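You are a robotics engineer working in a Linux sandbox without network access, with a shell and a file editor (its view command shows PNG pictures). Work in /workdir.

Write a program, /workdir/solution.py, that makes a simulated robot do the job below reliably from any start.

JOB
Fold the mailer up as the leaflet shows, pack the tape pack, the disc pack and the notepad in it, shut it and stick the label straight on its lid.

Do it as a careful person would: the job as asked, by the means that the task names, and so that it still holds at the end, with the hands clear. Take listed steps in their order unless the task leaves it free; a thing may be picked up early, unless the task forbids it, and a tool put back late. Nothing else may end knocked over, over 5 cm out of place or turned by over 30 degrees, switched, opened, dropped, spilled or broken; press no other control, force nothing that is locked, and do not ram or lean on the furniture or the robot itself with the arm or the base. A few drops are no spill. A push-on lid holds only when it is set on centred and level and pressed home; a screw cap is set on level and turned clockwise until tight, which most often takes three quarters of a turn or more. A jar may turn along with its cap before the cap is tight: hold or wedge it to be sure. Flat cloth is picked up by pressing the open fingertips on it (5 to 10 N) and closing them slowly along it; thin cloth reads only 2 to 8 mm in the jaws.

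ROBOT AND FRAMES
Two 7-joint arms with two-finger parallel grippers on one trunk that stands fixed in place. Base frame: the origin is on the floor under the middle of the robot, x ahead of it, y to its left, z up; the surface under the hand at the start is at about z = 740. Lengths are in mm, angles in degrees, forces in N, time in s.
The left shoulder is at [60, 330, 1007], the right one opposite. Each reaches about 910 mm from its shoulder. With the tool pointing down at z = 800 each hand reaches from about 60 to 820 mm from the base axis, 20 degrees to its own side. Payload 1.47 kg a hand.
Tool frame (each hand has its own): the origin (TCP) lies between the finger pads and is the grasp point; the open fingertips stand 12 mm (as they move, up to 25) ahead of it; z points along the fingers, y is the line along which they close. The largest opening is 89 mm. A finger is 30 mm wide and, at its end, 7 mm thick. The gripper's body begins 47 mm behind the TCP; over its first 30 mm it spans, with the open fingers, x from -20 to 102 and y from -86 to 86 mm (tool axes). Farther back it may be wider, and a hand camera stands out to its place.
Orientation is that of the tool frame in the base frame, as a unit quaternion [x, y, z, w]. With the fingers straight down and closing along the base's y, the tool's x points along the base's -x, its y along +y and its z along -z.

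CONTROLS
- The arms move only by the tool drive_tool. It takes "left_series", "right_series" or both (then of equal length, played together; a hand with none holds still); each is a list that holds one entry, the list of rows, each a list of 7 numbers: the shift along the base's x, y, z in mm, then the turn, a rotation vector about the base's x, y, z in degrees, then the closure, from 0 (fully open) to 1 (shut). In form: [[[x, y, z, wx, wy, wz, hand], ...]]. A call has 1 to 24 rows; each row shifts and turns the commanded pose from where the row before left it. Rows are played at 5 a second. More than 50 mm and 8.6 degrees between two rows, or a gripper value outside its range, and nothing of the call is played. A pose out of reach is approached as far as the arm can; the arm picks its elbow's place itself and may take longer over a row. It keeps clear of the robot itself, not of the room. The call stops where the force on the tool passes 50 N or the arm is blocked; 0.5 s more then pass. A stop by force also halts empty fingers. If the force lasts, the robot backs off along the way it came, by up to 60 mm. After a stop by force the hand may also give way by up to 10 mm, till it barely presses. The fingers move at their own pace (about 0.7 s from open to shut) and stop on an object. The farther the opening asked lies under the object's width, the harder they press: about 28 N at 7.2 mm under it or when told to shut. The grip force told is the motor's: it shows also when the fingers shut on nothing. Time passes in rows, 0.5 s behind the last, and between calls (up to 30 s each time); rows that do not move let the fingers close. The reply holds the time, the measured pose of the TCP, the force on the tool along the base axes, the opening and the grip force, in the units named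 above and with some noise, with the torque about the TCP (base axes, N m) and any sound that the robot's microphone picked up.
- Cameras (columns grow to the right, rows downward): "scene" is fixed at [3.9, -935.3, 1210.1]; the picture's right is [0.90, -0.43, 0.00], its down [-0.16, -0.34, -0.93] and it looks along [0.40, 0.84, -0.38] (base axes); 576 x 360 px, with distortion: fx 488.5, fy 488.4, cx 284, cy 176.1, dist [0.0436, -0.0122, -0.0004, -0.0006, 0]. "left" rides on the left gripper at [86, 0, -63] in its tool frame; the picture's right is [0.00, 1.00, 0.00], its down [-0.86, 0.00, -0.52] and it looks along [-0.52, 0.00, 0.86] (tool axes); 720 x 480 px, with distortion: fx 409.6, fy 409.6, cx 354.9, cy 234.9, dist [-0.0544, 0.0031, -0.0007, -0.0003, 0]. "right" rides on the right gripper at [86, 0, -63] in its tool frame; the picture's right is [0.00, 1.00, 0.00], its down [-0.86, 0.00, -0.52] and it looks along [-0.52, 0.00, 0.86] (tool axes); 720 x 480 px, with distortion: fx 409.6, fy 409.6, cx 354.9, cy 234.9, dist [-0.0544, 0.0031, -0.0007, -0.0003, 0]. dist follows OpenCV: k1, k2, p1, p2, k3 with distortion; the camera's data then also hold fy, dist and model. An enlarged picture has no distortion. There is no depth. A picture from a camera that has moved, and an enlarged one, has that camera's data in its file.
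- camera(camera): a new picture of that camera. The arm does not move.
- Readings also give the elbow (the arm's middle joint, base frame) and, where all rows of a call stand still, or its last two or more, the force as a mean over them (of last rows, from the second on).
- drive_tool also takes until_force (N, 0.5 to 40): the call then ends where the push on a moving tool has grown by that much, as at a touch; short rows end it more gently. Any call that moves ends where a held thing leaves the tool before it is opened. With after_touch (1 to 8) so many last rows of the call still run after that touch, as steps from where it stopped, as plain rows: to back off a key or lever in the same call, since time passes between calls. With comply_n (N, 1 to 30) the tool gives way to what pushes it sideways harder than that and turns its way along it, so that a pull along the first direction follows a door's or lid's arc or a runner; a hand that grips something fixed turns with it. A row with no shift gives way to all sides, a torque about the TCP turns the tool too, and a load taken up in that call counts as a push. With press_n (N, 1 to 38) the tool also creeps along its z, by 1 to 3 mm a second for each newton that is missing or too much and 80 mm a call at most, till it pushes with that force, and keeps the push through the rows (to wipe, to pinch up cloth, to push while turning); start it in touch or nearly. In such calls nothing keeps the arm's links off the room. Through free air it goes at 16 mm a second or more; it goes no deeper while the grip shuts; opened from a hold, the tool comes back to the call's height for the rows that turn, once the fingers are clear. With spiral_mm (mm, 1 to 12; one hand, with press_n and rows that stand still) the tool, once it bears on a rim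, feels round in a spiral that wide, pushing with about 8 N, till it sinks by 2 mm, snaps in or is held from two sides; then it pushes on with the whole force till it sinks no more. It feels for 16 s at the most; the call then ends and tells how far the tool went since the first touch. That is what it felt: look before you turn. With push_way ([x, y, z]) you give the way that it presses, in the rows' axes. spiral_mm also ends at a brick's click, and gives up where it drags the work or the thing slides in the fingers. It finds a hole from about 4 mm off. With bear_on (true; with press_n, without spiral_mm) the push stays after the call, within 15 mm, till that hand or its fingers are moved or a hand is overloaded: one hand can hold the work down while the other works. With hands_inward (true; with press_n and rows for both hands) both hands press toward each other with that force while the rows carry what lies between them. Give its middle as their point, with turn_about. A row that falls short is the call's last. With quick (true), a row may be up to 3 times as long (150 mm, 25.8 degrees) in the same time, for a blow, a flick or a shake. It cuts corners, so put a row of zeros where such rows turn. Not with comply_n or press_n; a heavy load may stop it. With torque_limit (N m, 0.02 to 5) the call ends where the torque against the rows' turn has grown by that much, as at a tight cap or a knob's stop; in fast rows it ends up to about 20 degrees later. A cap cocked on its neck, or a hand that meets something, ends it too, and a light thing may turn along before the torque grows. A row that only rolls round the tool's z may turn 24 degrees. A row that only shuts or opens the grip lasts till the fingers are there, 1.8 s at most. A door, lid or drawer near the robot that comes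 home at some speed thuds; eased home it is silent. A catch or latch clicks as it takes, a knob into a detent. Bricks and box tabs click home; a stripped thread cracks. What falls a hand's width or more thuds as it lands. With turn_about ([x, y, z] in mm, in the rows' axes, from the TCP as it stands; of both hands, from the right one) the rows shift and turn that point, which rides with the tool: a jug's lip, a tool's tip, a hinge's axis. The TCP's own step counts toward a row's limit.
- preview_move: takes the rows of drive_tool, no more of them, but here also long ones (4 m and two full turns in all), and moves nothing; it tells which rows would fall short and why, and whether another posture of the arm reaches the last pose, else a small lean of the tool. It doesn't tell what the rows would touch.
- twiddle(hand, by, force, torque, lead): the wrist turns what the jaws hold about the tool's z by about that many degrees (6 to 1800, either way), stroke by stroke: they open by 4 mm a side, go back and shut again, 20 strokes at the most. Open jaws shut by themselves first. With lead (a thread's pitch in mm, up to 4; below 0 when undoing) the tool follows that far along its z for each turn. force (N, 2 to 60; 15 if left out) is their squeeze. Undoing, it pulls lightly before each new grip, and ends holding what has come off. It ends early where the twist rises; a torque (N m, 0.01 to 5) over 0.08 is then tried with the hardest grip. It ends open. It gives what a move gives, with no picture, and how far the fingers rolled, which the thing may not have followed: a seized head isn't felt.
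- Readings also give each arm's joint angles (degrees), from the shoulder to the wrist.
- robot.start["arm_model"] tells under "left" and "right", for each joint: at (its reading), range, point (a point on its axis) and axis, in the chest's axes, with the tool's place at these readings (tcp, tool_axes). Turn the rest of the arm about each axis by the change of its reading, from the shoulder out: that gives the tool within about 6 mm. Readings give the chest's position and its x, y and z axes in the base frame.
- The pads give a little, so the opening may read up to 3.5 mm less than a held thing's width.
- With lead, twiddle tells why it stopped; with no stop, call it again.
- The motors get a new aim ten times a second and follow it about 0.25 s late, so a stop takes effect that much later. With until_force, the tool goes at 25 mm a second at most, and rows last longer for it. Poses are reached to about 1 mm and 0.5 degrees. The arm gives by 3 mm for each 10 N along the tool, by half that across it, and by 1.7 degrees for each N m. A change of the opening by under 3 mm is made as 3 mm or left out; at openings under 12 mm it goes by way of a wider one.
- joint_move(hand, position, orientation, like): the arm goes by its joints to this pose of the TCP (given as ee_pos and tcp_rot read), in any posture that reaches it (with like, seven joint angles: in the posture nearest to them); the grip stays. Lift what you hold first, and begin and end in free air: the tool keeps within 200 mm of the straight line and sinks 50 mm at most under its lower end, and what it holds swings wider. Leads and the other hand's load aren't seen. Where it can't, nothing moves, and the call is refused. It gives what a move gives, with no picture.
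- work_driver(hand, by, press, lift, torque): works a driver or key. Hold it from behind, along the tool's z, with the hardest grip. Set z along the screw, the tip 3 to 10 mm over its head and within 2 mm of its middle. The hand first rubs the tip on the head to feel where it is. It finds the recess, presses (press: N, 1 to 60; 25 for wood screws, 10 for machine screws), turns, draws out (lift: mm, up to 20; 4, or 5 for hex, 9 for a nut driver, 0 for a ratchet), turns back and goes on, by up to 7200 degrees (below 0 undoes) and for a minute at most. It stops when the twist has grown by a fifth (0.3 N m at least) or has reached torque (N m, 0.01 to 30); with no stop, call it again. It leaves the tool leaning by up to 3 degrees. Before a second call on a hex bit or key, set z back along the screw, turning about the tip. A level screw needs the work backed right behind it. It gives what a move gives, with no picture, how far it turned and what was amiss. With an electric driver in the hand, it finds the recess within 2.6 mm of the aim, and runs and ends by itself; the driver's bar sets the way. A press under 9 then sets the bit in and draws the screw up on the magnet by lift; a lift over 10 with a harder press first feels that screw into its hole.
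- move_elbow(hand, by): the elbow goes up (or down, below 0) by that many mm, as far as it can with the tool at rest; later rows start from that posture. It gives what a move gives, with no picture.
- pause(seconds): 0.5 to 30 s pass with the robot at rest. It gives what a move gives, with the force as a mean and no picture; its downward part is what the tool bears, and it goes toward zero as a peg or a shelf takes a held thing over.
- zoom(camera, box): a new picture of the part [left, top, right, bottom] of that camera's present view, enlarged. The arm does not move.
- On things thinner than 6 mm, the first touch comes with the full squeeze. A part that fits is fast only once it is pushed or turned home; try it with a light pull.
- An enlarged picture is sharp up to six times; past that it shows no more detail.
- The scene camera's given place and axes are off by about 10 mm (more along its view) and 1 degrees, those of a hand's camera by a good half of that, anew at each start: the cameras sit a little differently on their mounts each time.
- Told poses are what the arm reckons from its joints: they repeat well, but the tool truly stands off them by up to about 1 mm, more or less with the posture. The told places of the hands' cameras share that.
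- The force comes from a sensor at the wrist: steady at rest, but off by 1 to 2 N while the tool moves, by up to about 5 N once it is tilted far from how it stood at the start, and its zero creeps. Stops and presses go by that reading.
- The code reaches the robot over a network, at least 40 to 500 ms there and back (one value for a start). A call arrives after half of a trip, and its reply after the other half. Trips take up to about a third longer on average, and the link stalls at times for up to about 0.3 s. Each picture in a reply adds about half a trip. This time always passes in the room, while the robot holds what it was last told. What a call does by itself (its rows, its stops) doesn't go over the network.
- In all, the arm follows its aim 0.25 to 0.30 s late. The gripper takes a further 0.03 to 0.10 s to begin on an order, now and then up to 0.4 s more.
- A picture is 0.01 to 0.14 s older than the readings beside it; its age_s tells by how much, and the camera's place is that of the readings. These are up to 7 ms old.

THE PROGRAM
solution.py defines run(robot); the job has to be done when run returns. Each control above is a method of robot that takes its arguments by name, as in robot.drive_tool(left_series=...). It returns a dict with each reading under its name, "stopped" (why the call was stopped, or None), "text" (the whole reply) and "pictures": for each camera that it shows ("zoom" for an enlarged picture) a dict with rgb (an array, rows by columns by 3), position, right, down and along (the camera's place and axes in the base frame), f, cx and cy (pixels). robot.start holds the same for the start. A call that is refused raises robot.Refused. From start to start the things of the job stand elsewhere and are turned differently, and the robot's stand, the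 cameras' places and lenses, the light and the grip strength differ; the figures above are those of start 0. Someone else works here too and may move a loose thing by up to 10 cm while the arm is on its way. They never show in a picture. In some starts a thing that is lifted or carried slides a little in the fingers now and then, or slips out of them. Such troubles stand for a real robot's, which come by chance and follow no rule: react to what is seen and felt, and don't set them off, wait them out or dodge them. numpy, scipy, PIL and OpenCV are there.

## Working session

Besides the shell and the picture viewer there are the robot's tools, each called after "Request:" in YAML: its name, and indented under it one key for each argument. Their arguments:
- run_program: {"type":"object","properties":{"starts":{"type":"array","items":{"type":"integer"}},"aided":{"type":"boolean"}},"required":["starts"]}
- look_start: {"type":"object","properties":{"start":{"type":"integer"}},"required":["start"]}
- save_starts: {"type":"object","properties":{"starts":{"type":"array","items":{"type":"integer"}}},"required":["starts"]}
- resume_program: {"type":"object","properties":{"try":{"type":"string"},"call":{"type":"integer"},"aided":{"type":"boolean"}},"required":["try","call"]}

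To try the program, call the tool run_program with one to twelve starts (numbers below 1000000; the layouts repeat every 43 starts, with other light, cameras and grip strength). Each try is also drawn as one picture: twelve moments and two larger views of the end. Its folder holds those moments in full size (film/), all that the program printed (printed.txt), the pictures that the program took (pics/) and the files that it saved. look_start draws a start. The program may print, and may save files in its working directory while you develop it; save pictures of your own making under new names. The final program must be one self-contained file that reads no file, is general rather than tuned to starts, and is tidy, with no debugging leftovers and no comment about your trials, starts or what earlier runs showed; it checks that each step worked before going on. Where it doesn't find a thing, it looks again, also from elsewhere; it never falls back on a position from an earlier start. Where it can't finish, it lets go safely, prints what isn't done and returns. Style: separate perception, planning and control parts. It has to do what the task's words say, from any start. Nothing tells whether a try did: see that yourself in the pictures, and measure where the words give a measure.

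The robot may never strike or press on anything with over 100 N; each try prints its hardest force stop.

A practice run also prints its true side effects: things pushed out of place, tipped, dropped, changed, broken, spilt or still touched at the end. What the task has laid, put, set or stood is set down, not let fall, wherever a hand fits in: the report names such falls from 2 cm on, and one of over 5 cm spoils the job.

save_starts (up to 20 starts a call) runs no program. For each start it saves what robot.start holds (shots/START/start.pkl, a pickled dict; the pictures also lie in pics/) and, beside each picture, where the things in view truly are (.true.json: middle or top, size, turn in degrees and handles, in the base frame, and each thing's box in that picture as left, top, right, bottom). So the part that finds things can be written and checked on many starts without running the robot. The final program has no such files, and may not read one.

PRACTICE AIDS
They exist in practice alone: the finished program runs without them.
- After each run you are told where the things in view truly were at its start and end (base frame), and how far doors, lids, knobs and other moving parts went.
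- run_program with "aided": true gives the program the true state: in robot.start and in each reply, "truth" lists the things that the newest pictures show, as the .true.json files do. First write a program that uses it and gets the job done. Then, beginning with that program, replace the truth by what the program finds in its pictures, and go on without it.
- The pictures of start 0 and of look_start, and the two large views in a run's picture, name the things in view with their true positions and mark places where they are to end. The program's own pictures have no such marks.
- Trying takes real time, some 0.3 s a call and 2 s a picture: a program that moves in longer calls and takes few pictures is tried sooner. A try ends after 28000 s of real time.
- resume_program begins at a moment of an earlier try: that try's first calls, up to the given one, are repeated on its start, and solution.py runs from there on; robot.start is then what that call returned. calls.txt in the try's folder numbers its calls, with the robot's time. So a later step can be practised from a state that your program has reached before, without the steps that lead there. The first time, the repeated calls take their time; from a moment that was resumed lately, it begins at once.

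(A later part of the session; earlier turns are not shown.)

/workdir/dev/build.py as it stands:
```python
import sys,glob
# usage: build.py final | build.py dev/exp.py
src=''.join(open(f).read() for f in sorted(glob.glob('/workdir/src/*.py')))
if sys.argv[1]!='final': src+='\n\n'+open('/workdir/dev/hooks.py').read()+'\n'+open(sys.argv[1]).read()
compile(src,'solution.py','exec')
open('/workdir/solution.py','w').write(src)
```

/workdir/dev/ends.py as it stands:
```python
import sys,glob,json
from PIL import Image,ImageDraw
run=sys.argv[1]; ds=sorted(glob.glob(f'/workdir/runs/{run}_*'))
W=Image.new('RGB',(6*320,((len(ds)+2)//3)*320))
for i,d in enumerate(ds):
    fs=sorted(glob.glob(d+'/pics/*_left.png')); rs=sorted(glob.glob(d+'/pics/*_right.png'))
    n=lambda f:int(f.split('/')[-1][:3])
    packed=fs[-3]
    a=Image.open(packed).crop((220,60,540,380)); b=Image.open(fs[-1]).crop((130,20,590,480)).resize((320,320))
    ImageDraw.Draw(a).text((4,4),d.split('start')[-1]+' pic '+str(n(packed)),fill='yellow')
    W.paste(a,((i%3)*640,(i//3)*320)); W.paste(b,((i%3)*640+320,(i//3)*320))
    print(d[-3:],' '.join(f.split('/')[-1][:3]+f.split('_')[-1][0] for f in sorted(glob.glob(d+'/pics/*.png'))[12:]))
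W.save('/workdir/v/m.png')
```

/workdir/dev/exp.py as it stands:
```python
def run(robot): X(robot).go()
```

View /workdir/v/m.png

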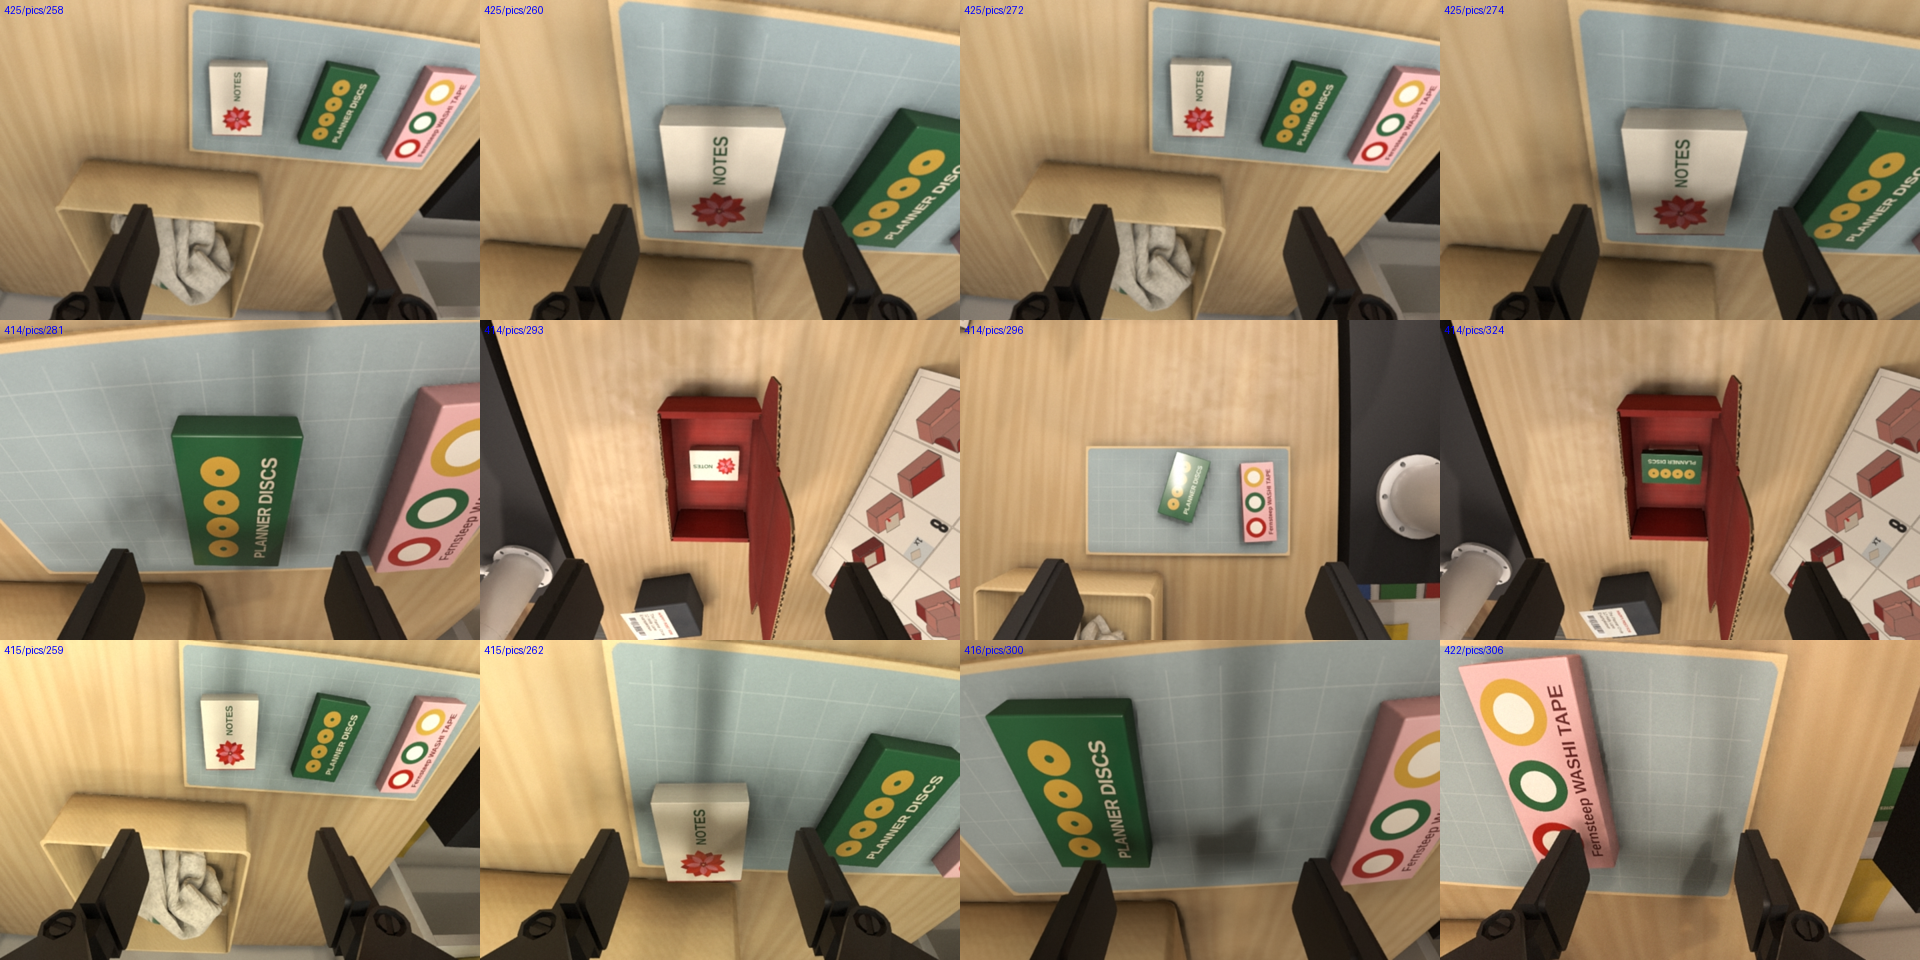

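```bash
cd /workdir && python3 dev/build.py final && awk 'length>120' solution.py | wc -l && cp -r src v/src_100 && cp solution.py v/solution_100.py && grep -n "def lock_side" -A22 solution.py
```

```text
0
1441:    def lock_side(self, hand):
1442-        """Squeeze the double wall shut and press on its top until the tabs click into the floor.
1443-
1444-        Tabs that click only as the hand lets go are not fully home, and are pressed once more.
1445-        """
1446-        arms = self.arms
1447-        tabs = 4 if hand == RIGHT else 2
1448-        arms.move(hand, self.rolling_pose(hand, 172), speed=20)
1449-        for force in (30, 34, 38):
1450-            arms.move(hand, *[self.side_grip(hand)] * 3, speed=20)
1451-            arms.press(hand, [arms.aim[hand].but(opening=9)] * 14, (0, 0, -1), force)
1452-            home = arms.clicks >= tabs
1453-            arms.jaws(hand, 26)
1454-            arms.shift(hand, 0, 0, force * arms.GIVE + 6, speed=50)
1455-            arms.move(hand, self.side_grip(hand, 26), speed=30)
1456-            if home:
1457-                break
1458-        if arms.clicks < tabs:
1459-            raise Failure(f"the {hand} side wall's tabs did not click home")
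1460-        self.folded({f"{hand} {part}": 90 for part in ("outer", "top", "inner")})
1461-
1462-    def take_wing(self, hand, angle):
1463-        """Take the lid by its wing and stand the back wall upright."""
```

Request:
run_program:
  starts: [512,513,514,515,516,517,518,519,520,521,522,523]
  aided: false

```text
start 512: the program ran to its end; ended at 820 s after 408 calls; force stops 0; side effects: none; picture: runs/100_start512/film.png
truly, at the start (base frame, mm): mailer middle [363.0, 8.0, 741.0], turned -88.0 degrees; tape pack middle [307.0, 382.0, 756.0], turned -85.0 degrees; mailer inside top [367.0, 8.0, 743.0], turned -88.0 degrees; disc pack middle [407.0, 386.0, 756.0], turned -92.0 degrees; notepad middle [507.0, 389.0, 756.0], turned -83.0 degrees; label middle [263.0, -344.0, 815.0], turned -74.0 degrees; sponge middle [30.0, 738.0, 876.0]; mailer back wall middle [461.0, 12.0, 741.0], turned to -0.0 degrees (shut 90.0, open 0.0); mailer right outer wall middle [369.0, -132.0, 741.0], turned to 0.0 degrees (shut 90.0, open 0.0); mailer right back ear middle [465.0, -116.0, 741.0], turned to 0.0 degrees (shut 90.0, open 0.0); mailer front wall middle [266.0, 3.0, 741.0], turned to 0.0 degrees (shut 90.0, open 0.0); mailer right wall top middle [371.0, -172.0, 741.0], turned to 0.0 degrees (shut 90.0, open 0.0); mailer right front ear middle [272.0, -124.0, 741.0], turned to -0.0 degrees (shut 90.0, open 0.0); mailer right inner wall middle [373.0, -211.0, 741.0], turned to 0.0 degrees (shut 90.0, open 0.0); mailer lid middle [558.0, 16.0, 741.0], turned to -0.0 degrees (shut 90.0, open 0.0); mailer right lid wing middle [563.0, -104.0, 741.0], turned to 0.0 degrees (shut 90.0, open 0.0)
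truly, at the end (base frame, mm): label middle [468.0, -61.0, 814.0], turned -90.0 degrees; goods board middle [407.0, 386.0, 744.0], turned -88.0 degrees; cream t-shirt middle [556.0, 649.0, 775.0], its own corners (two of the hem, then the upper outer ends) [[524.0, 637.0, 753.0], [549.0, 631.0, 746.0], [614.0, 563.0, 746.0], [528.0, 749.0, 747.0]], the middle of its top edge [599.0, 666.0, 747.0], 21% lying open; plywood tub middle [555.0, 650.0, 780.0], turned -90.0 degrees; mailer left wall top middle [468.0, 60.0, 815.0], turned to 88.9 degrees (shut 90.0, open 0.0)
truly, parts that move: mailer back wall turns from 90 (shut) to 0 (open) degrees: -0 at the start, -0 to 144.5 on the way, 90.7 at the end; mailer right outer wall turns from 90 (shut) to 0 (open) degrees: 0 at the start, 0 to 90.3 on the way, 89.6 at the end; mailer right back ear turns from 90 (shut) to 0 (open) degrees: 0 at the start, -6.2 to 147.7 on the way, 89.6 at the end; mailer front wall turns from 90 (shut) to 0 (open) degrees: 0 at the start, 0 to 149.6 on the way, 89.3 at the end; mailer right wall top turns from 90 (shut) to 0 (open) degrees: 0 at the start, 0 to 98.1 on the way, 91.5 at the end; mailer right front ear turns from 90 (shut) to 0 (open) degrees: -0 at the start, -33.2 to 143.2 on the way, 89.5 at the end; mailer right inner wall turns from 90 (shut) to 0 (open) degrees: 0 at the start, 0 to 108.3 on the way, 88 at the end; mailer lid turns from 90 (shut) to 0 (open) degrees: -0 at the start, -2.2 to 91.5 on the way, 91.5 at the end
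The mailer is folded, packed, shut and labelled.

start 513: the program ran to its end; ended at 893 s after 419 calls; force stops 0; side effects: none; picture: runs/100_start513/film.png
truly, at the start (base frame, mm): mailer middle [375.0, -20.0, 741.0], turned -95.0 degrees; tape pack middle [353.0, 344.0, 756.0], turned -94.0 degrees; mailer inside top [379.0, -20.0, 743.0], turned -95.0 degrees; disc pack middle [452.0, 332.0, 756.0], turned -101.0 degrees; notepad middle [551.0, 319.0, 756.0], turned -92.0 degrees; label middle [446.0, -373.0, 815.0], turned -68.0 degrees; goods board middle [452.0, 332.0, 744.0], turned -97.0 degrees; mailer right back ear middle [460.0, -155.0, 741.0], turned to 0.0 degrees (shut 90.0, open 0.0); mailer back wall middle [472.0, -28.0, 741.0], turned to -0.0 degrees (shut 90.0, open 0.0); mailer right outer wall middle [363.0, -159.0, 741.0], turned to 0.0 degrees (shut 90.0, open 0.0); mailer right lid wing middle [559.0, -155.0, 741.0], turned to 0.0 degrees (shut 90.0, open 0.0); mailer lid middle [568.0, -36.0, 741.0], turned to -0.0 degrees (shut 90.0, open 0.0); mailer right wall top middle [360.0, -199.0, 741.0], turned to 0.0 degrees (shut 90.0, open 0.0); mailer left inner wall middle [393.0, 198.0, 741.0], turned to 0.0 degrees (shut 90.0, open 0.0); mailer right inner wall middle [356.0, -238.0, 741.0], turned to 0.0 degrees (shut 90.0, open 0.0); mailer left wall top middle [390.0, 159.0, 741.0], turned to 0.0 degrees (shut 90.0, open 0.0)
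truly, at the end (base frame, mm): label middle [471.0, -59.0, 814.0], turned -91.0 degrees; goods board middle [452.0, 332.0, 744.0], turned -97.0 degrees; cream t-shirt middle [606.0, 599.0, 775.0], its own corners (two of the hem, then the upper outer ends) [[574.0, 587.0, 753.0], [599.0, 581.0, 746.0], [664.0, 513.0, 746.0], [578.0, 699.0, 747.0]], the middle of its top edge [649.0, 616.0, 747.0], 21% lying open; plywood tub middle [605.0, 600.0, 780.0], turned -90.0 degrees; label feeder middle [479.0, -360.0, 777.0], turned -67.0 degrees; mailer left wall top middle [470.0, 61.0, 815.0], turned to 89.8 degrees (shut 90.0, open 0.0)
truly, parts that move: mailer right back ear turns from 90 (shut) to 0 (open) degrees: 0 at the start, -6.6 to 148.3 on the way, 89.6 at the end; mailer back wall turns from 90 (shut) to 0 (open) degrees: -0 at the start, -0 to 144.6 on the way, 90.7 at the end; mailer right outer wall turns from 90 (shut) to 0 (open) degrees: 0 at the start, 0 to 90.4 on the way, 89.6 at the end; mailer right lid wing turns from 90 (shut) to 0 (open) degrees: 0 at the start, -0.6 to 156 on the way, 91.9 at the end; mailer lid turns from 90 (shut) to 0 (open) degrees: -0 at the start, -1.9 to 91.5 on the way, 91.5 at the end; mailer right wall top turns from 90 (shut) to 0 (open) degrees: 0 at the start, 0 to 97.4 on the way, 91.8 at the end; mailer left inner wall turns from 90 (shut) to 0 (open) degrees: 0 at the start, 0 to 108.8 on the way, 89.6 at the end; mailer right inner wall turns from 90 (shut) to 0 (open) degrees: 0 at the start, 0 to 109.6 on the way, 87.6 at the end
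The mailer is folded, packed, shut and labelled.

start 514: the program ran to its end; ended at 844 s after 408 calls; force stops 0; side effects: none; picture: runs/100_start514/film.png
truly, at the start (base frame, mm): mailer middle [407.0, -55.0, 741.0], turned -88.0 degrees; tape pack middle [329.0, 343.0, 756.0], turned -93.0 degrees; mailer inside top [411.0, -55.0, 743.0], turned -88.0 degrees; disc pack middle [429.0, 333.0, 756.0], turned -100.0 degrees; notepad middle [528.0, 323.0, 756.0], turned -91.0 degrees; label middle [370.0, -405.0, 815.0], turned -102.0 degrees; mailer left inner wall middle [399.0, 163.0, 741.0], turned to 0.0 degrees (shut 90.0, open 0.0); mailer left wall top middle [401.0, 124.0, 741.0], turned to 0.0 degrees (shut 90.0, open 0.0); goods board middle [429.0, 333.0, 744.0], turned -96.0 degrees; mailer front wall middle [310.0, -59.0, 741.0], turned to 0.0 degrees (shut 90.0, open 0.0); mailer right outer wall middle [413.0, -195.0, 741.0], turned to 0.0 degrees (shut 90.0, open 0.0); mailer left outer wall middle [402.0, 84.0, 741.0], turned to 0.0 degrees (shut 90.0, open 0.0); mailer right front ear middle [315.0, -187.0, 741.0], turned to -0.0 degrees (shut 90.0, open 0.0); mailer back wall middle [506.0, -52.0, 741.0], turned to -0.0 degrees (shut 90.0, open 0.0); mailer right wall top middle [414.0, -235.0, 741.0], turned to 0.0 degrees (shut 90.0, open 0.0); mailer left back ear middle [499.0, 76.0, 741.0], turned to 0.0 degrees (shut 90.0, open 0.0)
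truly, at the end (base frame, mm): label middle [471.0, -95.0, 814.0], turned -90.0 degrees; goods board middle [429.0, 333.0, 744.0], turned -96.0 degrees; cream t-shirt middle [556.0, 598.0, 775.0], its own corners (two of the hem, then the upper outer ends) [[524.0, 587.0, 753.0], [550.0, 580.0, 746.0], [614.0, 512.0, 746.0], [529.0, 698.0, 747.0]], the middle of its top edge [600.0, 615.0, 747.0], 21% lying open; plywood tub middle [555.0, 600.0, 780.0], turned -90.0 degrees; label feeder middle [406.0, -412.0, 777.0], turned -102.0 degrees
truly, parts that move: mailer left inner wall turns from 90 (shut) to 0 (open) degrees: 0 at the start, 0 to 109.3 on the way, 89.9 at the end; mailer left wall top turns from 90 (shut) to 0 (open) degrees: 0 at the start, 0 to 98.1 on the way, 89.6 at the end; mailer front wall turns from 90 (shut) to 0 (open) degrees: 0 at the start, 0 to 149.7 on the way, 89.4 at the end; mailer right outer wall turns from 90 (shut) to 0 (open) degrees: 0 at the start, 0 to 90.2 on the way, 89.6 at the end; mailer left outer wall turns from 90 (shut) to 0 (open) degrees: 0 at the start, 0 to 90.3 on the way, 89.6 at the end; mailer right front ear turns from 90 (shut) to 0 (open) degrees: -0 at the start, -33.5 to 145.5 on the way, 89.5 at the end; mailer back wall turns from 90 (shut) to 0 (open) degrees: -0 at the start, -0 to 144.4 on the way, 90.7 at the end; mailer right wall top turns from 90 (shut) to 0 (open) degrees: 0 at the start, 0 to 98.5 on the way, 90.1 at the end
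The mailer is folded, packed, shut and labelled.

start 515: the program ran to its end; ended at 836 s after 408 calls; force stops 0; side effects: none; picture: runs/100_start515/film.png
truly, at the start (base frame, mm): mailer middle [408.0, -129.0, 741.0], turned -102.0 degrees; tape pack middle [339.0, 237.0, 756.0], turned -85.0 degrees; mailer inside top [412.0, -130.0, 743.0], turned -102.0 degrees; disc pack middle [439.0, 240.0, 756.0], turned -92.0 degrees; notepad middle [539.0, 243.0, 756.0], turned -83.0 degrees; label middle [420.0, -492.0, 815.0], turned -96.0 degrees; mailer left inner wall middle [452.0, 86.0, 741.0], turned to 0.0 degrees (shut 90.0, open 0.0); goods board middle [439.0, 240.0, 744.0], turned -88.0 degrees; mailer left wall top middle [444.0, 47.0, 741.0], turned to 0.0 degrees (shut 90.0, open 0.0); mailer right outer wall middle [380.0, -266.0, 741.0], turned to 0.0 degrees (shut 90.0, open 0.0); mailer back wall middle [504.0, -149.0, 741.0], turned to -0.0 degrees (shut 90.0, open 0.0); mailer right back ear middle [477.0, -273.0, 741.0], turned to 0.0 degrees (shut 90.0, open 0.0); mailer left outer wall middle [436.0, 8.0, 741.0], turned to 0.0 degrees (shut 90.0, open 0.0); mailer right wall top middle [372.0, -305.0, 741.0], turned to 0.0 degrees (shut 90.0, open 0.0); mailer front wall middle [312.0, -109.0, 741.0], turned to 0.0 degrees (shut 90.0, open 0.0); mailer left front ear middle [339.0, 15.0, 741.0], turned to -0.0 degrees (shut 90.0, open 0.0)
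truly, at the end (base frame, mm): label middle [470.0, -91.0, 814.0], turned -90.0 degrees; cream t-shirt middle [606.0, 499.0, 775.0], its own corners (two of the hem, then the upper outer ends) [[574.0, 487.0, 753.0], [600.0, 481.0, 746.0], [664.0, 413.0, 746.0], [578.0, 599.0, 747.0]], the middle of its top edge [649.0, 516.0, 747.0], 21% lying open; plywood tub middle [605.0, 500.0, 780.0], turned -90.0 degrees; goods board middle [439.0, 240.0, 744.0], turned -88.0 degrees; label feeder middle [457.0, -496.0, 777.0], turned -96.0 degrees
truly, parts that move: mailer left inner wall turns from 90 (shut) to 0 (open) degrees: 0 at the start, 0 to 108 on the way, 90.5 at the end; mailer left wall top turns from 90 (shut) to 0 (open) degrees: 0 at the start, 0 to 98 on the way, 88.9 at the end; mailer right outer wall turns from 90 (shut) to 0 (open) degrees: 0 at the start, 0 to 90.3 on the way, 89.6 at the end; mailer back wall turns from 90 (shut) to 0 (open) degrees: -0 at the start, -0 to 145 on the way, 90.7 at the end; mailer right back ear turns from 90 (shut) to 0 (open) degrees: 0 at the start, -7 to 148.2 on the way, 89.6 at the end; mailer left outer wall turns from 90 (shut) to 0 (open) degrees: 0 at the start, 0 to 90.1 on the way, 89.6 at the end; mailer right wall top turns from 90 (shut) to 0 (open) degrees: 0 at the start, 0 to 97.5 on the way, 90.5 at the end; mailer front wall turns from 90 (shut) to 0 (open) degrees: 0 at the start, 0 to 149.7 on the way, 89.3 at the end
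The mailer is folded, packed, shut and labelled.

start 516: the program ran to its end; ended at 813 s after 407 calls; force stops 0; side effects: none; picture: runs/100_start516/film.png
truly, at the start (base frame, mm): mailer middle [384.0, -91.0, 741.0], turned -123.0 degrees; tape pack middle [273.0, 282.0, 756.0], turned -84.0 degrees; mailer inside top [388.0, -93.0, 743.0], turned -123.0 degrees; disc pack middle [373.0, 288.0, 756.0], turned -91.0 degrees; notepad middle [473.0, 293.0, 756.0], turned -82.0 degrees; label middle [271.0, -452.0, 815.0], turned -115.0 degrees; mailer back wall middle [467.0, -144.0, 741.0], turned to -0.0 degrees (shut 90.0, open 0.0); mailer left inner wall middle [503.0, 93.0, 741.0], turned to 0.0 degrees (shut 90.0, open 0.0); mailer left back ear middle [535.0, -36.0, 741.0], turned to 0.0 degrees (shut 90.0, open 0.0); mailer left front ear middle [372.0, 68.0, 741.0], turned to -0.0 degrees (shut 90.0, open 0.0); mailer left wall top middle [482.0, 60.0, 741.0], turned to 0.0 degrees (shut 90.0, open 0.0); goods board middle [373.0, 288.0, 744.0], turned -87.0 degrees; mailer lid middle [548.0, -197.0, 741.0], turned to -0.0 degrees (shut 90.0, open 0.0); mailer left outer wall middle [460.0, 26.0, 741.0], turned to 0.0 degrees (shut 90.0, open 0.0); mailer right back ear middle [397.0, -251.0, 741.0], turned to 0.0 degrees (shut 90.0, open 0.0); mailer front wall middle [302.0, -38.0, 741.0], turned to 0.0 degrees (shut 90.0, open 0.0)
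truly, at the end (base frame, mm): label middle [467.0, -87.0, 814.0], turned -90.0 degrees; cream t-shirt middle [556.0, 548.0, 775.0], its own corners (two of the hem, then the upper outer ends) [[524.0, 537.0, 753.0], [550.0, 530.0, 746.0], [614.0, 462.0, 746.0], [529.0, 648.0, 747.0]], the middle of its top edge [600.0, 565.0, 747.0], 21% lying open; plywood tub middle [555.0, 550.0, 780.0], turned -90.0 degrees; goods board middle [373.0, 288.0, 744.0], turned -87.0 degrees; label feeder middle [304.0, -468.0, 777.0], turned -115.0 degrees
truly, parts that move: mailer back wall turns from 90 (shut) to 0 (open) degrees: -0 at the start, -0 to 144.8 on the way, 90.7 at the end; mailer left inner wall turns from 90 (shut) to 0 (open) degrees: 0 at the start, 0 to 109.1 on the way, 90.7 at the end; mailer left back ear turns from 90 (shut) to 0 (open) degrees: 0 at the start, -19.6 to 147.2 on the way, 89.6 at the end; mailer left front ear turns from 90 (shut) to 0 (open) degrees: -0 at the start, -30 to 141.3 on the way, 89.5 at the end; mailer left wall top turns from 90 (shut) to 0 (open) degrees: 0 at the start, 0 to 98.6 on the way, 88.7 at the end; mailer lid turns from 90 (shut) to 0 (open) degrees: -0 at the start, -1.9 to 91.5 on the way, 91.5 at the end; mailer left outer wall turns from 90 (shut) to 0 (open) degrees: 0 at the start, 0 to 90.2 on the way, 89.6 at the end; mailer right back ear turns from 90 (shut) to 0 (open) degrees: 0 at the start, -7 to 148.1 on the way, 89.6 at the end
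The mailer is folded, packed, shut and labelled.

start 517: the program ran to its end; ended at 840 s after 408 calls; force stops 0; side effects: none; picture: runs/100_start517/film.png
truly, at the start (base frame, mm): mailer middle [487.0, -132.0, 741.0], turned -102.0 degrees; tape pack middle [653.0, 237.0, 756.0], turned 95.0 degrees; mailer inside top [491.0, -133.0, 743.0], turned -102.0 degrees; disc pack middle [554.0, 234.0, 756.0], turned 88.0 degrees; notepad middle [454.0, 231.0, 756.0], turned 97.0 degrees; label middle [397.0, -486.0, 815.0], turned -72.0 degrees; mailer right front ear middle [366.0, -236.0, 741.0], turned to -0.0 degrees (shut 90.0, open 0.0); mailer right outer wall middle [457.0, -269.0, 741.0], turned to 0.0 degrees (shut 90.0, open 0.0); mailer front wall middle [392.0, -111.0, 741.0], turned to 0.0 degrees (shut 90.0, open 0.0); mailer right wall top middle [449.0, -308.0, 741.0], turned to 0.0 degrees (shut 90.0, open 0.0); mailer right inner wall middle [440.0, -346.0, 741.0], turned to 0.0 degrees (shut 90.0, open 0.0); mailer right back ear middle [554.0, -278.0, 741.0], turned to 0.0 degrees (shut 90.0, open 0.0); mailer back wall middle [583.0, -153.0, 741.0], turned to -0.0 degrees (shut 90.0, open 0.0); mailer left front ear middle [420.0, 13.0, 741.0], turned to -0.0 degrees (shut 90.0, open 0.0); mailer left outer wall middle [517.0, 5.0, 741.0], turned to 0.0 degrees (shut 90.0, open 0.0); cream t-shirt middle [606.0, 499.0, 775.0], its own corners (two of the hem, then the upper outer ends) [[574.0, 487.0, 753.0], [600.0, 481.0, 746.0], [664.0, 413.0, 746.0], [578.0, 599.0, 747.0]], the middle of its top edge [649.0, 516.0, 747.0], 21% lying open
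truly, at the end (base frame, mm): label middle [471.0, -101.0, 814.0], turned -90.0 degrees; cream t-shirt middle [606.0, 499.0, 775.0], its own corners (two of the hem, then the upper outer ends) [[574.0, 487.0, 753.0], [600.0, 481.0, 746.0], [664.0, 413.0, 746.0], [578.0, 599.0, 747.0]], the middle of its top edge [649.0, 516.0, 747.0], 21% lying open; plywood tub middle [605.0, 500.0, 780.0], turned -90.0 degrees; goods board middle [554.0, 234.0, 744.0], turned 92.0 degrees; label feeder middle [432.0, -475.0, 777.0], turned -72.0 degrees; sponge middle [80.0, 588.0, 876.0]; mailer right wall top middle [471.0, -183.0, 814.0], turned to 91.7 degrees (shut 90.0, open 0.0)
truly, parts that move: mailer right front ear turns from 90 (shut) to 0 (open) degrees: -0 at the start, -36.3 to 144.8 on the way, 89.5 at the end; mailer right outer wall turns from 90 (shut) to 0 (open) degrees: 0 at the start, 0 to 90.3 on the way, 89.6 at the end; mailer front wall turns from 90 (shut) to 0 (open) degrees: 0 at the start, 0 to 150.3 on the way, 89.3 at the end; mailer right wall top turns from 90 (shut) to 0 (open) degrees: 0 at the start, 0 to 96.6 on the way, 91.7 at the end; mailer right inner wall turns from 90 (shut) to 0 (open) degrees: 0 at the start, 0 to 109.6 on the way, 87.7 at the end; mailer right back ear turns from 90 (shut) to 0 (open) degrees: 0 at the start, -7.6 to 149.8 on the way, 89.6 at the end; mailer back wall turns from 90 (shut) to 0 (open) degrees: -0 at the start, -0 to 145.3 on the way, 90.7 at the end; mailer left front ear turns from 90 (shut) to 0 (open) degrees: -0 at the start, -36.3 to 145.3 on the way, 89.5 at the end
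The mailer is folded, packed, shut and labelled.

start 518: the program ran to its end; ended at 867 s after 428 calls; force stops 0; side effects: none; picture: runs/100_start518/film.png
truly, at the start (base frame, mm): mailer middle [331.0, -155.0, 741.0], turned -100.0 degrees; tape pack middle [263.0, 231.0, 756.0], turned -84.0 degrees; mailer inside top [335.0, -155.0, 743.0], turned -100.0 degrees; disc pack middle [363.0, 236.0, 756.0], turned -91.0 degrees; notepad middle [463.0, 242.0, 756.0], turned -82.0 degrees; label middle [366.0, -468.0, 815.0], turned -107.0 degrees; goods board middle [363.0, 236.0, 744.0], turned -87.0 degrees; mailer left inner wall middle [369.0, 61.0, 741.0], turned to 0.0 degrees (shut 90.0, open 0.0); mailer left wall top middle [362.0, 22.0, 741.0], turned to 0.0 degrees (shut 90.0, open 0.0); mailer back wall middle [428.0, -172.0, 741.0], turned to -0.0 degrees (shut 90.0, open 0.0); mailer left outer wall middle [355.0, -17.0, 741.0], turned to 0.0 degrees (shut 90.0, open 0.0); mailer lid middle [523.0, -188.0, 741.0], turned to -0.0 degrees (shut 90.0, open 0.0); mailer right back ear middle [404.0, -297.0, 741.0], turned to 0.0 degrees (shut 90.0, open 0.0); mailer left back ear middle [448.0, -46.0, 741.0], turned to 0.0 degrees (shut 90.0, open 0.0); mailer right lid wing middle [502.0, -306.0, 741.0], turned to 0.0 degrees (shut 90.0, open 0.0); mailer right outer wall middle [307.0, -293.0, 741.0], turned to 0.0 degrees (shut 90.0, open 0.0)
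truly, at the end (base frame, mm): label middle [469.0, -94.0, 814.0], turned -89.0 degrees; cream t-shirt middle [556.0, 499.0, 775.0], its own corners (two of the hem, then the upper outer ends) [[524.0, 487.0, 753.0], [550.0, 481.0, 746.0], [614.0, 413.0, 746.0], [528.0, 599.0, 747.0]], the middle of its top edge [599.0, 516.0, 747.0], 21% lying open; plywood tub middle [555.0, 500.0, 780.0], turned -90.0 degrees; goods board middle [363.0, 236.0, 744.0], turned -87.0 degrees; label feeder middle [402.0, -479.0, 777.0], turned -107.0 degrees
truly, parts that move: mailer left inner wall turns from 90 (shut) to 0 (open) degrees: 0 at the start, 0 to 110.2 on the way, 93 at the end; mailer left wall top turns from 90 (shut) to 0 (open) degrees: 0 at the start, 0 to 98.8 on the way, 86.4 at the end; mailer back wall turns from 90 (shut) to 0 (open) degrees: -0 at the start, -0 to 144.2 on the way, 90.7 at the end; mailer left outer wall turns from 90 (shut) to 0 (open) degrees: 0 at the start, 0 to 90.1 on the way, 89.6 at the end; mailer lid turns from 90 (shut) to 0 (open) degrees: -0 at the start, -2 to 91.5 on the way, 91.5 at the end; mailer right back ear turns from 90 (shut) to 0 (open) degrees: 0 at the start, -5.6 to 149.6 on the way, 89.6 at the end; mailer left back ear turns from 90 (shut) to 0 (open) degrees: 0 at the start, -18 to 147.8 on the way, 89.6 at the end; mailer right lid wing turns from 90 (shut) to 0 (open) degrees: 0 at the start, -0.4 to 155.9 on the way, 91.9 at the end
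The mailer is folded, packed, shut and labelled.

start 519: the program ran to its end; ended at 184 s after 92 calls; force stops 0; side effects: none; picture: runs/100_start519/film.png
truly, at the start (base frame, mm): mailer middle [389.0, -164.0, 741.0], turned -60.0 degrees; tape pack middle [302.0, 236.0, 756.0], turned -88.0 degrees; mailer inside top [393.0, -162.0, 743.0], turned -60.0 degrees; disc pack middle [402.0, 235.0, 756.0], turned -95.0 degrees; notepad middle [502.0, 234.0, 756.0], turned -86.0 degrees; label middle [345.0, -534.0, 815.0], turned -73.0 degrees; mailer right outer wall middle [459.0, -285.0, 741.0], turned to 0.0 degrees (shut 90.0, open 0.0); mailer right wall top middle [479.0, -319.0, 741.0], turned to 0.0 degrees (shut 90.0, open 0.0); mailer right front ear middle [369.0, -322.0, 741.0], turned to -0.0 degrees (shut 90.0, open 0.0); mailer right inner wall middle [499.0, -353.0, 741.0], turned to 0.0 degrees (shut 90.0, open 0.0); mailer right back ear middle [537.0, -226.0, 741.0], turned to 0.0 degrees (shut 90.0, open 0.0); mailer front wall middle [305.0, -212.0, 741.0], turned to 0.0 degrees (shut 90.0, open 0.0); mailer back wall middle [474.0, -115.0, 741.0], turned to -0.0 degrees (shut 90.0, open 0.0); mailer right lid wing middle [617.0, -170.0, 741.0], turned to 0.0 degrees (shut 90.0, open 0.0); goods board middle [402.0, 235.0, 744.0], turned -91.0 degrees; label feeder middle [381.0, -523.0, 777.0], turned -73.0 degrees
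truly, at the end (base frame, mm): mailer middle [398.0, -108.0, 777.0], turned -96.0 degrees; tape pack middle [302.0, 236.0, 756.0], turned -88.0 degrees; mailer inside top [402.0, -108.0, 776.0], turned -96.0 degrees; disc pack middle [402.0, 235.0, 756.0], turned -95.0 degrees; notepad middle [502.0, 234.0, 756.0], turned -86.0 degrees; label middle [345.0, -534.0, 815.0], turned -73.0 degrees; mailer right front ear middle [339.0, -228.0, 849.0], turned to -18.9 degrees (shut 90.0, open 0.0); mailer right inner wall middle [374.0, -326.0, 778.0], turned to -0.0 degrees (shut 90.0, open 0.0); label feeder middle [381.0, -523.0, 777.0], turned -73.0 degrees; cream t-shirt middle [556.0, 499.0, 775.0], its own corners (two of the hem, then the upper outer ends) [[524.0, 487.0, 753.0], [550.0, 481.0, 746.0], [614.0, 413.0, 746.0], [528.0, 599.0, 747.0]], the middle of its top edge [599.0, 516.0, 747.0], 21% lying open; mailer right wall top middle [379.0, -287.0, 777.0], turned to 0.0 degrees (shut 90.0, open 0.0); plywood tub middle [555.0, 500.0, 780.0], turned -90.0 degrees; mailer right outer wall middle [383.0, -247.0, 777.0], turned to 0.2 degrees (shut 90.0, open 0.0); mailer right back ear middle [469.0, -244.0, 742.0], turned to 0.1 degrees (shut 90.0, open 0.0); goods board middle [402.0, 235.0, 744.0], turned -91.0 degrees; mailer right lid wing middle [567.0, -247.0, 742.0], turned to 0.1 degrees (shut 90.0, open 0.0)
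truly, parts that move: mailer right outer wall turns from 90 (shut) to 0 (open) degrees: 0 at the start, 0 to 0.3 on the way, 0.2 at the end; mailer right wall top turns from 90 (shut) to 0 (open) degrees: 0 at the start, 0 to 0 on the way, 0 at the end; mailer right front ear turns from 90 (shut) to 0 (open) degrees: -0 at the start, -38.2 to -0 on the way, -18.9 at the end; mailer right inner wall turns from 90 (shut) to 0 (open) degrees: 0 at the start, 0 to 0 on the way, -0 at the end; mailer right back ear turns from 90 (shut) to 0 (open) degrees: 0 at the start, 0 to 0.1 on the way, 0.1 at the end; mailer front wall turns from 90 (shut) to 0 (open) degrees: 0 at the start, 0 to 150.8 on the way, 76.8 at the end; mailer back wall turns from 90 (shut) to 0 (open) degrees: -0 at the start, -0 to 98.8 on the way, 35.3 at the end; mailer right lid wing turns from 90 (shut) to 0 (open) degrees: 0 at the start, 0 to 0.1 on the way, 0.1 at the end
Stopped, since the left hand has no hold of the lid. Not done: fold the walls up, fold the ears in, roll the side walls over, pack the goods, shut the lid, stick the label on.

start 520: the program ran to its end; ended at 839 s after 424 calls; force stops 0; side effects: none; picture: runs/100_start520/film.png
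truly, at the start (base frame, mm): mailer middle [543.0, -29.0, 741.0], turned -111.0 degrees; tape pack middle [490.0, 289.0, 756.0], turned 6.0 degrees; mailer inside top [547.0, -30.0, 743.0], turned -111.0 degrees; disc pack middle [484.0, 389.0, 756.0], turned -1.0 degrees; notepad middle [478.0, 489.0, 756.0], turned 8.0 degrees; label middle [501.0, -437.0, 815.0], turned -70.0 degrees; goods board middle [484.0, 389.0, 744.0], turned 3.0 degrees; mailer right front ear middle [407.0, -112.0, 741.0], turned to -0.0 degrees (shut 90.0, open 0.0); mailer front wall middle [452.0, 7.0, 741.0], turned to 0.0 degrees (shut 90.0, open 0.0); mailer right outer wall middle [493.0, -159.0, 741.0], turned to 0.0 degrees (shut 90.0, open 0.0); mailer right wall top middle [478.0, -196.0, 741.0], turned to 0.0 degrees (shut 90.0, open 0.0); mailer right inner wall middle [464.0, -233.0, 741.0], turned to 0.0 degrees (shut 90.0, open 0.0); mailer left front ear middle [499.0, 125.0, 741.0], turned to -0.0 degrees (shut 90.0, open 0.0); mailer right back ear middle [587.0, -182.0, 741.0], turned to 0.0 degrees (shut 90.0, open 0.0); mailer back wall middle [635.0, -64.0, 741.0], turned to -0.0 degrees (shut 90.0, open 0.0); mailer left inner wall middle [623.0, 176.0, 741.0], turned to 0.0 degrees (shut 90.0, open 0.0)
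truly, at the end (base frame, mm): label middle [469.0, -89.0, 814.0], turned -90.0 degrees; goods board middle [484.0, 389.0, 744.0], turned 3.0 degrees; cream t-shirt middle [706.0, 599.0, 775.0], its own corners (two of the hem, then the upper outer ends) [[674.0, 587.0, 753.0], [699.0, 581.0, 746.0], [764.0, 513.0, 746.0], [678.0, 699.0, 747.0]], the middle of its top edge [749.0, 616.0, 747.0], 21% lying open; label feeder middle [536.0, -424.0, 777.0], turned -70.0 degrees; plywood tub middle [705.0, 600.0, 780.0], turned -90.0 degrees
truly, parts that move: mailer right front ear turns from 90 (shut) to 0 (open) degrees: -0 at the start, -30.1 to 144.4 on the way, 89.5 at the end; mailer front wall turns from 90 (shut) to 0 (open) degrees: 0 at the start, 0 to 148.9 on the way, 89.4 at the end; mailer right outer wall turns from 90 (shut) to 0 (open) degrees: 0 at the start, 0 to 90.2 on the way, 89.6 at the end; mailer right wall top turns from 90 (shut) to 0 (open) degrees: 0 at the start, 0 to 98.4 on the way, 89.7 at the end; mailer right inner wall turns from 90 (shut) to 0 (open) degrees: 0 at the start, 0 to 110.2 on the way, 89.8 at the end; mailer left front ear turns from 90 (shut) to 0 (open) degrees: -0 at the start, -30.1 to 147.4 on the way, 89.5 at the end; mailer right back ear turns from 90 (shut) to 0 (open) degrees: 0 at the start, -6.1 to 148.9 on the way, 89.6 at the end; mailer back wall turns from 90 (shut) to 0 (open) degrees: -0 at the start, -0 to 144.5 on the way, 90.7 at the end
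The mailer is folded, packed, shut and labelled.

start 521: the program ran to its end; ended at 884 s after 408 calls; force stops 0; side effects: none; picture: runs/100_start521/film.png
truly, at the start (base frame, mm): mailer middle [486.0, -121.0, 741.0], turned -93.0 degrees; tape pack middle [420.0, 291.0, 756.0], turned -91.0 degrees; mailer inside top [490.0, -121.0, 743.0], turned -93.0 degrees; disc pack middle [520.0, 284.0, 756.0], turned -98.0 degrees; notepad middle [620.0, 277.0, 756.0], turned -89.0 degrees; label middle [393.0, -451.0, 815.0], turned -116.0 degrees; mailer right outer wall middle [477.0, -261.0, 741.0], turned to 0.0 degrees (shut 90.0, open 0.0); mailer front wall middle [388.0, -115.0, 741.0], turned to 0.0 degrees (shut 90.0, open 0.0); mailer back wall middle [584.0, -127.0, 741.0], turned to -0.0 degrees (shut 90.0, open 0.0); mailer right front ear middle [382.0, -243.0, 741.0], turned to -0.0 degrees (shut 90.0, open 0.0); mailer right back ear middle [575.0, -254.0, 741.0], turned to 0.0 degrees (shut 90.0, open 0.0); mailer right wall top middle [475.0, -300.0, 741.0], turned to 0.0 degrees (shut 90.0, open 0.0); mailer right inner wall middle [473.0, -340.0, 741.0], turned to 0.0 degrees (shut 90.0, open 0.0); mailer left outer wall middle [494.0, 19.0, 741.0], turned to 0.0 degrees (shut 90.0, open 0.0); mailer left front ear middle [397.0, 12.0, 741.0], turned to -0.0 degrees (shut 90.0, open 0.0); mailer left back ear middle [590.0, 1.0, 741.0], turned to 0.0 degrees (shut 90.0, open 0.0)
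truly, at the end (base frame, mm): label middle [469.0, -89.0, 814.0], turned -90.0 degrees; goods board middle [520.0, 284.0, 744.0], turned -94.0 degrees; cream t-shirt middle [656.0, 549.0, 775.0], its own corners (two of the hem, then the upper outer ends) [[624.0, 537.0, 753.0], [649.0, 531.0, 746.0], [714.0, 463.0, 746.0], [628.0, 649.0, 747.0]], the middle of its top edge [699.0, 566.0, 747.0], 21% lying open; plywood tub middle [655.0, 550.0, 780.0], turned -90.0 degrees; label feeder middle [426.0, -467.0, 777.0], turned -116.0 degrees
truly, parts that move: mailer right outer wall turns from 90 (shut) to 0 (open) degrees: 0 at the start, 0 to 90.3 on the way, 89.6 at the end; mailer front wall turns from 90 (shut) to 0 (open) degrees: 0 at the start, 0 to 150.4 on the way, 89.4 at the end; mailer back wall turns from 90 (shut) to 0 (open) degrees: -0 at the start, -0 to 144.6 on the way, 90.7 at the end; mailer right front ear turns from 90 (shut) to 0 (open) degrees: -0 at the start, -36.5 to 144.9 on the way, 89.5 at the end; mailer right back ear turns from 90 (shut) to 0 (open) degrees: 0 at the start, -6.6 to 149.4 on the way, 89.6 at the end; mailer right wall top turns from 90 (shut) to 0 (open) degrees: 0 at the start, 0 to 98 on the way, 92 at the end; mailer right inner wall turns from 90 (shut) to 0 (open) degrees: 0 at the start, 0 to 109.4 on the way, 87.4 at the end; mailer left outer wall turns from 90 (shut) to 0 (open) degrees: 0 at the start, 0 to 90.3 on the way, 89.6 at the end
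The mailer is folded, packed, shut and labelled.

start 522: the program ran to its end; ended at 920 s after 423 calls; force stops 0; side effects: none; picture: runs/100_start522/film.png
truly, at the start (base frame, mm): mailer middle [386.0, -85.0, 741.0], turned -103.0 degrees; tape pack middle [319.0, 290.0, 756.0], turned -87.0 degrees; mailer inside top [390.0, -86.0, 743.0], turned -103.0 degrees; disc pack middle [419.0, 290.0, 756.0], turned -94.0 degrees; notepad middle [519.0, 289.0, 756.0], turned -85.0 degrees; label middle [377.0, -443.0, 815.0], turned -102.0 degrees; goods board middle [419.0, 290.0, 744.0], turned -90.0 degrees; mailer left inner wall middle [436.0, 128.0, 741.0], turned to 0.0 degrees (shut 90.0, open 0.0); mailer back wall middle [481.0, -108.0, 741.0], turned to -0.0 degrees (shut 90.0, open 0.0); mailer left wall top middle [427.0, 90.0, 741.0], turned to 0.0 degrees (shut 90.0, open 0.0); mailer right back ear middle [451.0, -232.0, 741.0], turned to 0.0 degrees (shut 90.0, open 0.0); mailer right outer wall middle [354.0, -222.0, 741.0], turned to 0.0 degrees (shut 90.0, open 0.0); mailer left outer wall middle [418.0, 51.0, 741.0], turned to 0.0 degrees (shut 90.0, open 0.0); mailer lid middle [575.0, -130.0, 741.0], turned to -0.0 degrees (shut 90.0, open 0.0); mailer right wall top middle [345.0, -261.0, 741.0], turned to 0.0 degrees (shut 90.0, open 0.0); mailer right lid wing middle [548.0, -246.0, 741.0], turned to 0.0 degrees (shut 90.0, open 0.0)
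truly, at the end (base frame, mm): label middle [473.0, -90.0, 814.0], turned -90.0 degrees; goods board middle [419.0, 290.0, 744.0], turned -90.0 degrees; cream t-shirt middle [606.0, 549.0, 775.0], its own corners (two of the hem, then the upper outer ends) [[574.0, 537.0, 753.0], [599.0, 531.0, 746.0], [664.0, 463.0, 746.0], [578.0, 649.0, 747.0]], the middle of its top edge [649.0, 566.0, 747.0], 21% lying open; plywood tub middle [605.0, 550.0, 780.0], turned -90.0 degrees; label feeder middle [413.0, -451.0, 777.0], turned -102.0 degrees
truly, parts that move: mailer left inner wall turns from 90 (shut) to 0 (open) degrees: 0 at the start, 0 to 109.1 on the way, 89.1 at the end; mailer back wall turns from 90 (shut) to 0 (open) degrees: -0 at the start, -0 to 144.9 on the way, 90.7 at the end; mailer left wall top turns from 90 (shut) to 0 (open) degrees: 0 at the start, 0 to 98.1 on the way, 90.3 at the end; mailer right back ear turns from 90 (shut) to 0 (open) degrees: 0 at the start, -7.2 to 146.1 on the way, 89.6 at the end; mailer right outer wall turns from 90 (shut) to 0 (open) degrees: 0 at the start, 0 to 90.3 on the way, 89.6 at the end; mailer left outer wall turns from 90 (shut) to 0 (open) degrees: 0 at the start, 0 to 90.3 on the way, 89.6 at the end; mailer lid turns from 90 (shut) to 0 (open) degrees: -0 at the start, -1.9 to 91.5 on the way, 91.5 at the end; mailer right wall top turns from 90 (shut) to 0 (open) degrees: 0 at the start, 0 to 97.6 on the way, 90.4 at the end
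The mailer is folded, packed, shut and labelled.

start 523: the program ran to its end; ended at 911 s after 409 calls; force stops 0; side effects: none; picture: runs/100_start523/film.png
truly, at the start (base frame, mm): mailer middle [559.0, -56.0, 741.0], turned -82.0 degrees; tape pack middle [496.0, 293.0, 756.0], turned -90.0 degrees; mailer inside top [563.0, -55.0, 743.0], turned -82.0 degrees; disc pack middle [596.0, 288.0, 756.0], turned -97.0 degrees; notepad middle [696.0, 284.0, 756.0], turned -88.0 degrees; label middle [534.0, -423.0, 815.0], turned -109.0 degrees; sponge middle [230.0, 638.0, 876.0]; mailer right front ear middle [481.0, -196.0, 741.0], turned to -0.0 degrees (shut 90.0, open 0.0); mailer right outer wall middle [579.0, -195.0, 741.0], turned to 0.0 degrees (shut 90.0, open 0.0); mailer front wall middle [462.0, -70.0, 741.0], turned to 0.0 degrees (shut 90.0, open 0.0); mailer right wall top middle [585.0, -234.0, 741.0], turned to 0.0 degrees (shut 90.0, open 0.0); mailer right inner wall middle [590.0, -273.0, 741.0], turned to 0.0 degrees (shut 90.0, open 0.0); mailer right back ear middle [673.0, -169.0, 741.0], turned to 0.0 degrees (shut 90.0, open 0.0); label feeder middle [569.0, -435.0, 777.0], turned -109.0 degrees; mailer left front ear middle [445.0, 57.0, 741.0], turned to -0.0 degrees (shut 90.0, open 0.0); mailer back wall middle [656.0, -42.0, 741.0], turned to -0.0 degrees (shut 90.0, open 0.0)
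truly, at the end (base frame, mm): label middle [471.0, -96.0, 814.0], turned -90.0 degrees; sponge middle [230.0, 638.0, 876.0]; goods board middle [596.0, 288.0, 744.0], turned -93.0 degrees; label feeder middle [569.0, -435.0, 777.0], turned -109.0 degrees; cream t-shirt middle [756.0, 549.0, 775.0], its own corners (two of the hem, then the upper outer ends) [[724.0, 537.0, 753.0], [749.0, 531.0, 746.0], [814.0, 463.0, 746.0], [728.0, 649.0, 747.0]], the middle of its top edge [799.0, 566.0, 747.0], 21% lying open; plywood tub middle [755.0, 550.0, 780.0], turned -90.0 degrees
truly, parts that move: mailer right front ear turns from 90 (shut) to 0 (open) degrees: -0 at the start, -30.1 to 143.9 on the way, 89.5 at the end; mailer right outer wall turns from 90 (shut) to 0 (open) degrees: 0 at the start, 0 to 90.1 on the way, 89.6 at the end; mailer front wall turns from 90 (shut) to 0 (open) degrees: 0 at the start, 0 to 148.9 on the way, 89.4 at the end; mailer right wall top turns from 90 (shut) to 0 (open) degrees: 0 at the start, 0 to 98.3 on the way, 89.2 at the end; mailer right inner wall turns from 90 (shut) to 0 (open) degrees: 0 at the start, 0 to 110.2 on the way, 90.3 at the end; mailer right back ear turns from 90 (shut) to 0 (open) degrees: 0 at the start, -7.2 to 149.8 on the way, 89.6 at the end; mailer left front ear turns from 90 (shut) to 0 (open) degrees: -0 at the start, -30.1 to 144.5 on the way, 89.5 at the end; mailer back wall turns from 90 (shut) to 0 (open) degrees: -0 at the start, -0 to 145 on the way, 90.7 at the end
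The mailer is folded, packed, shut and labelled.
```

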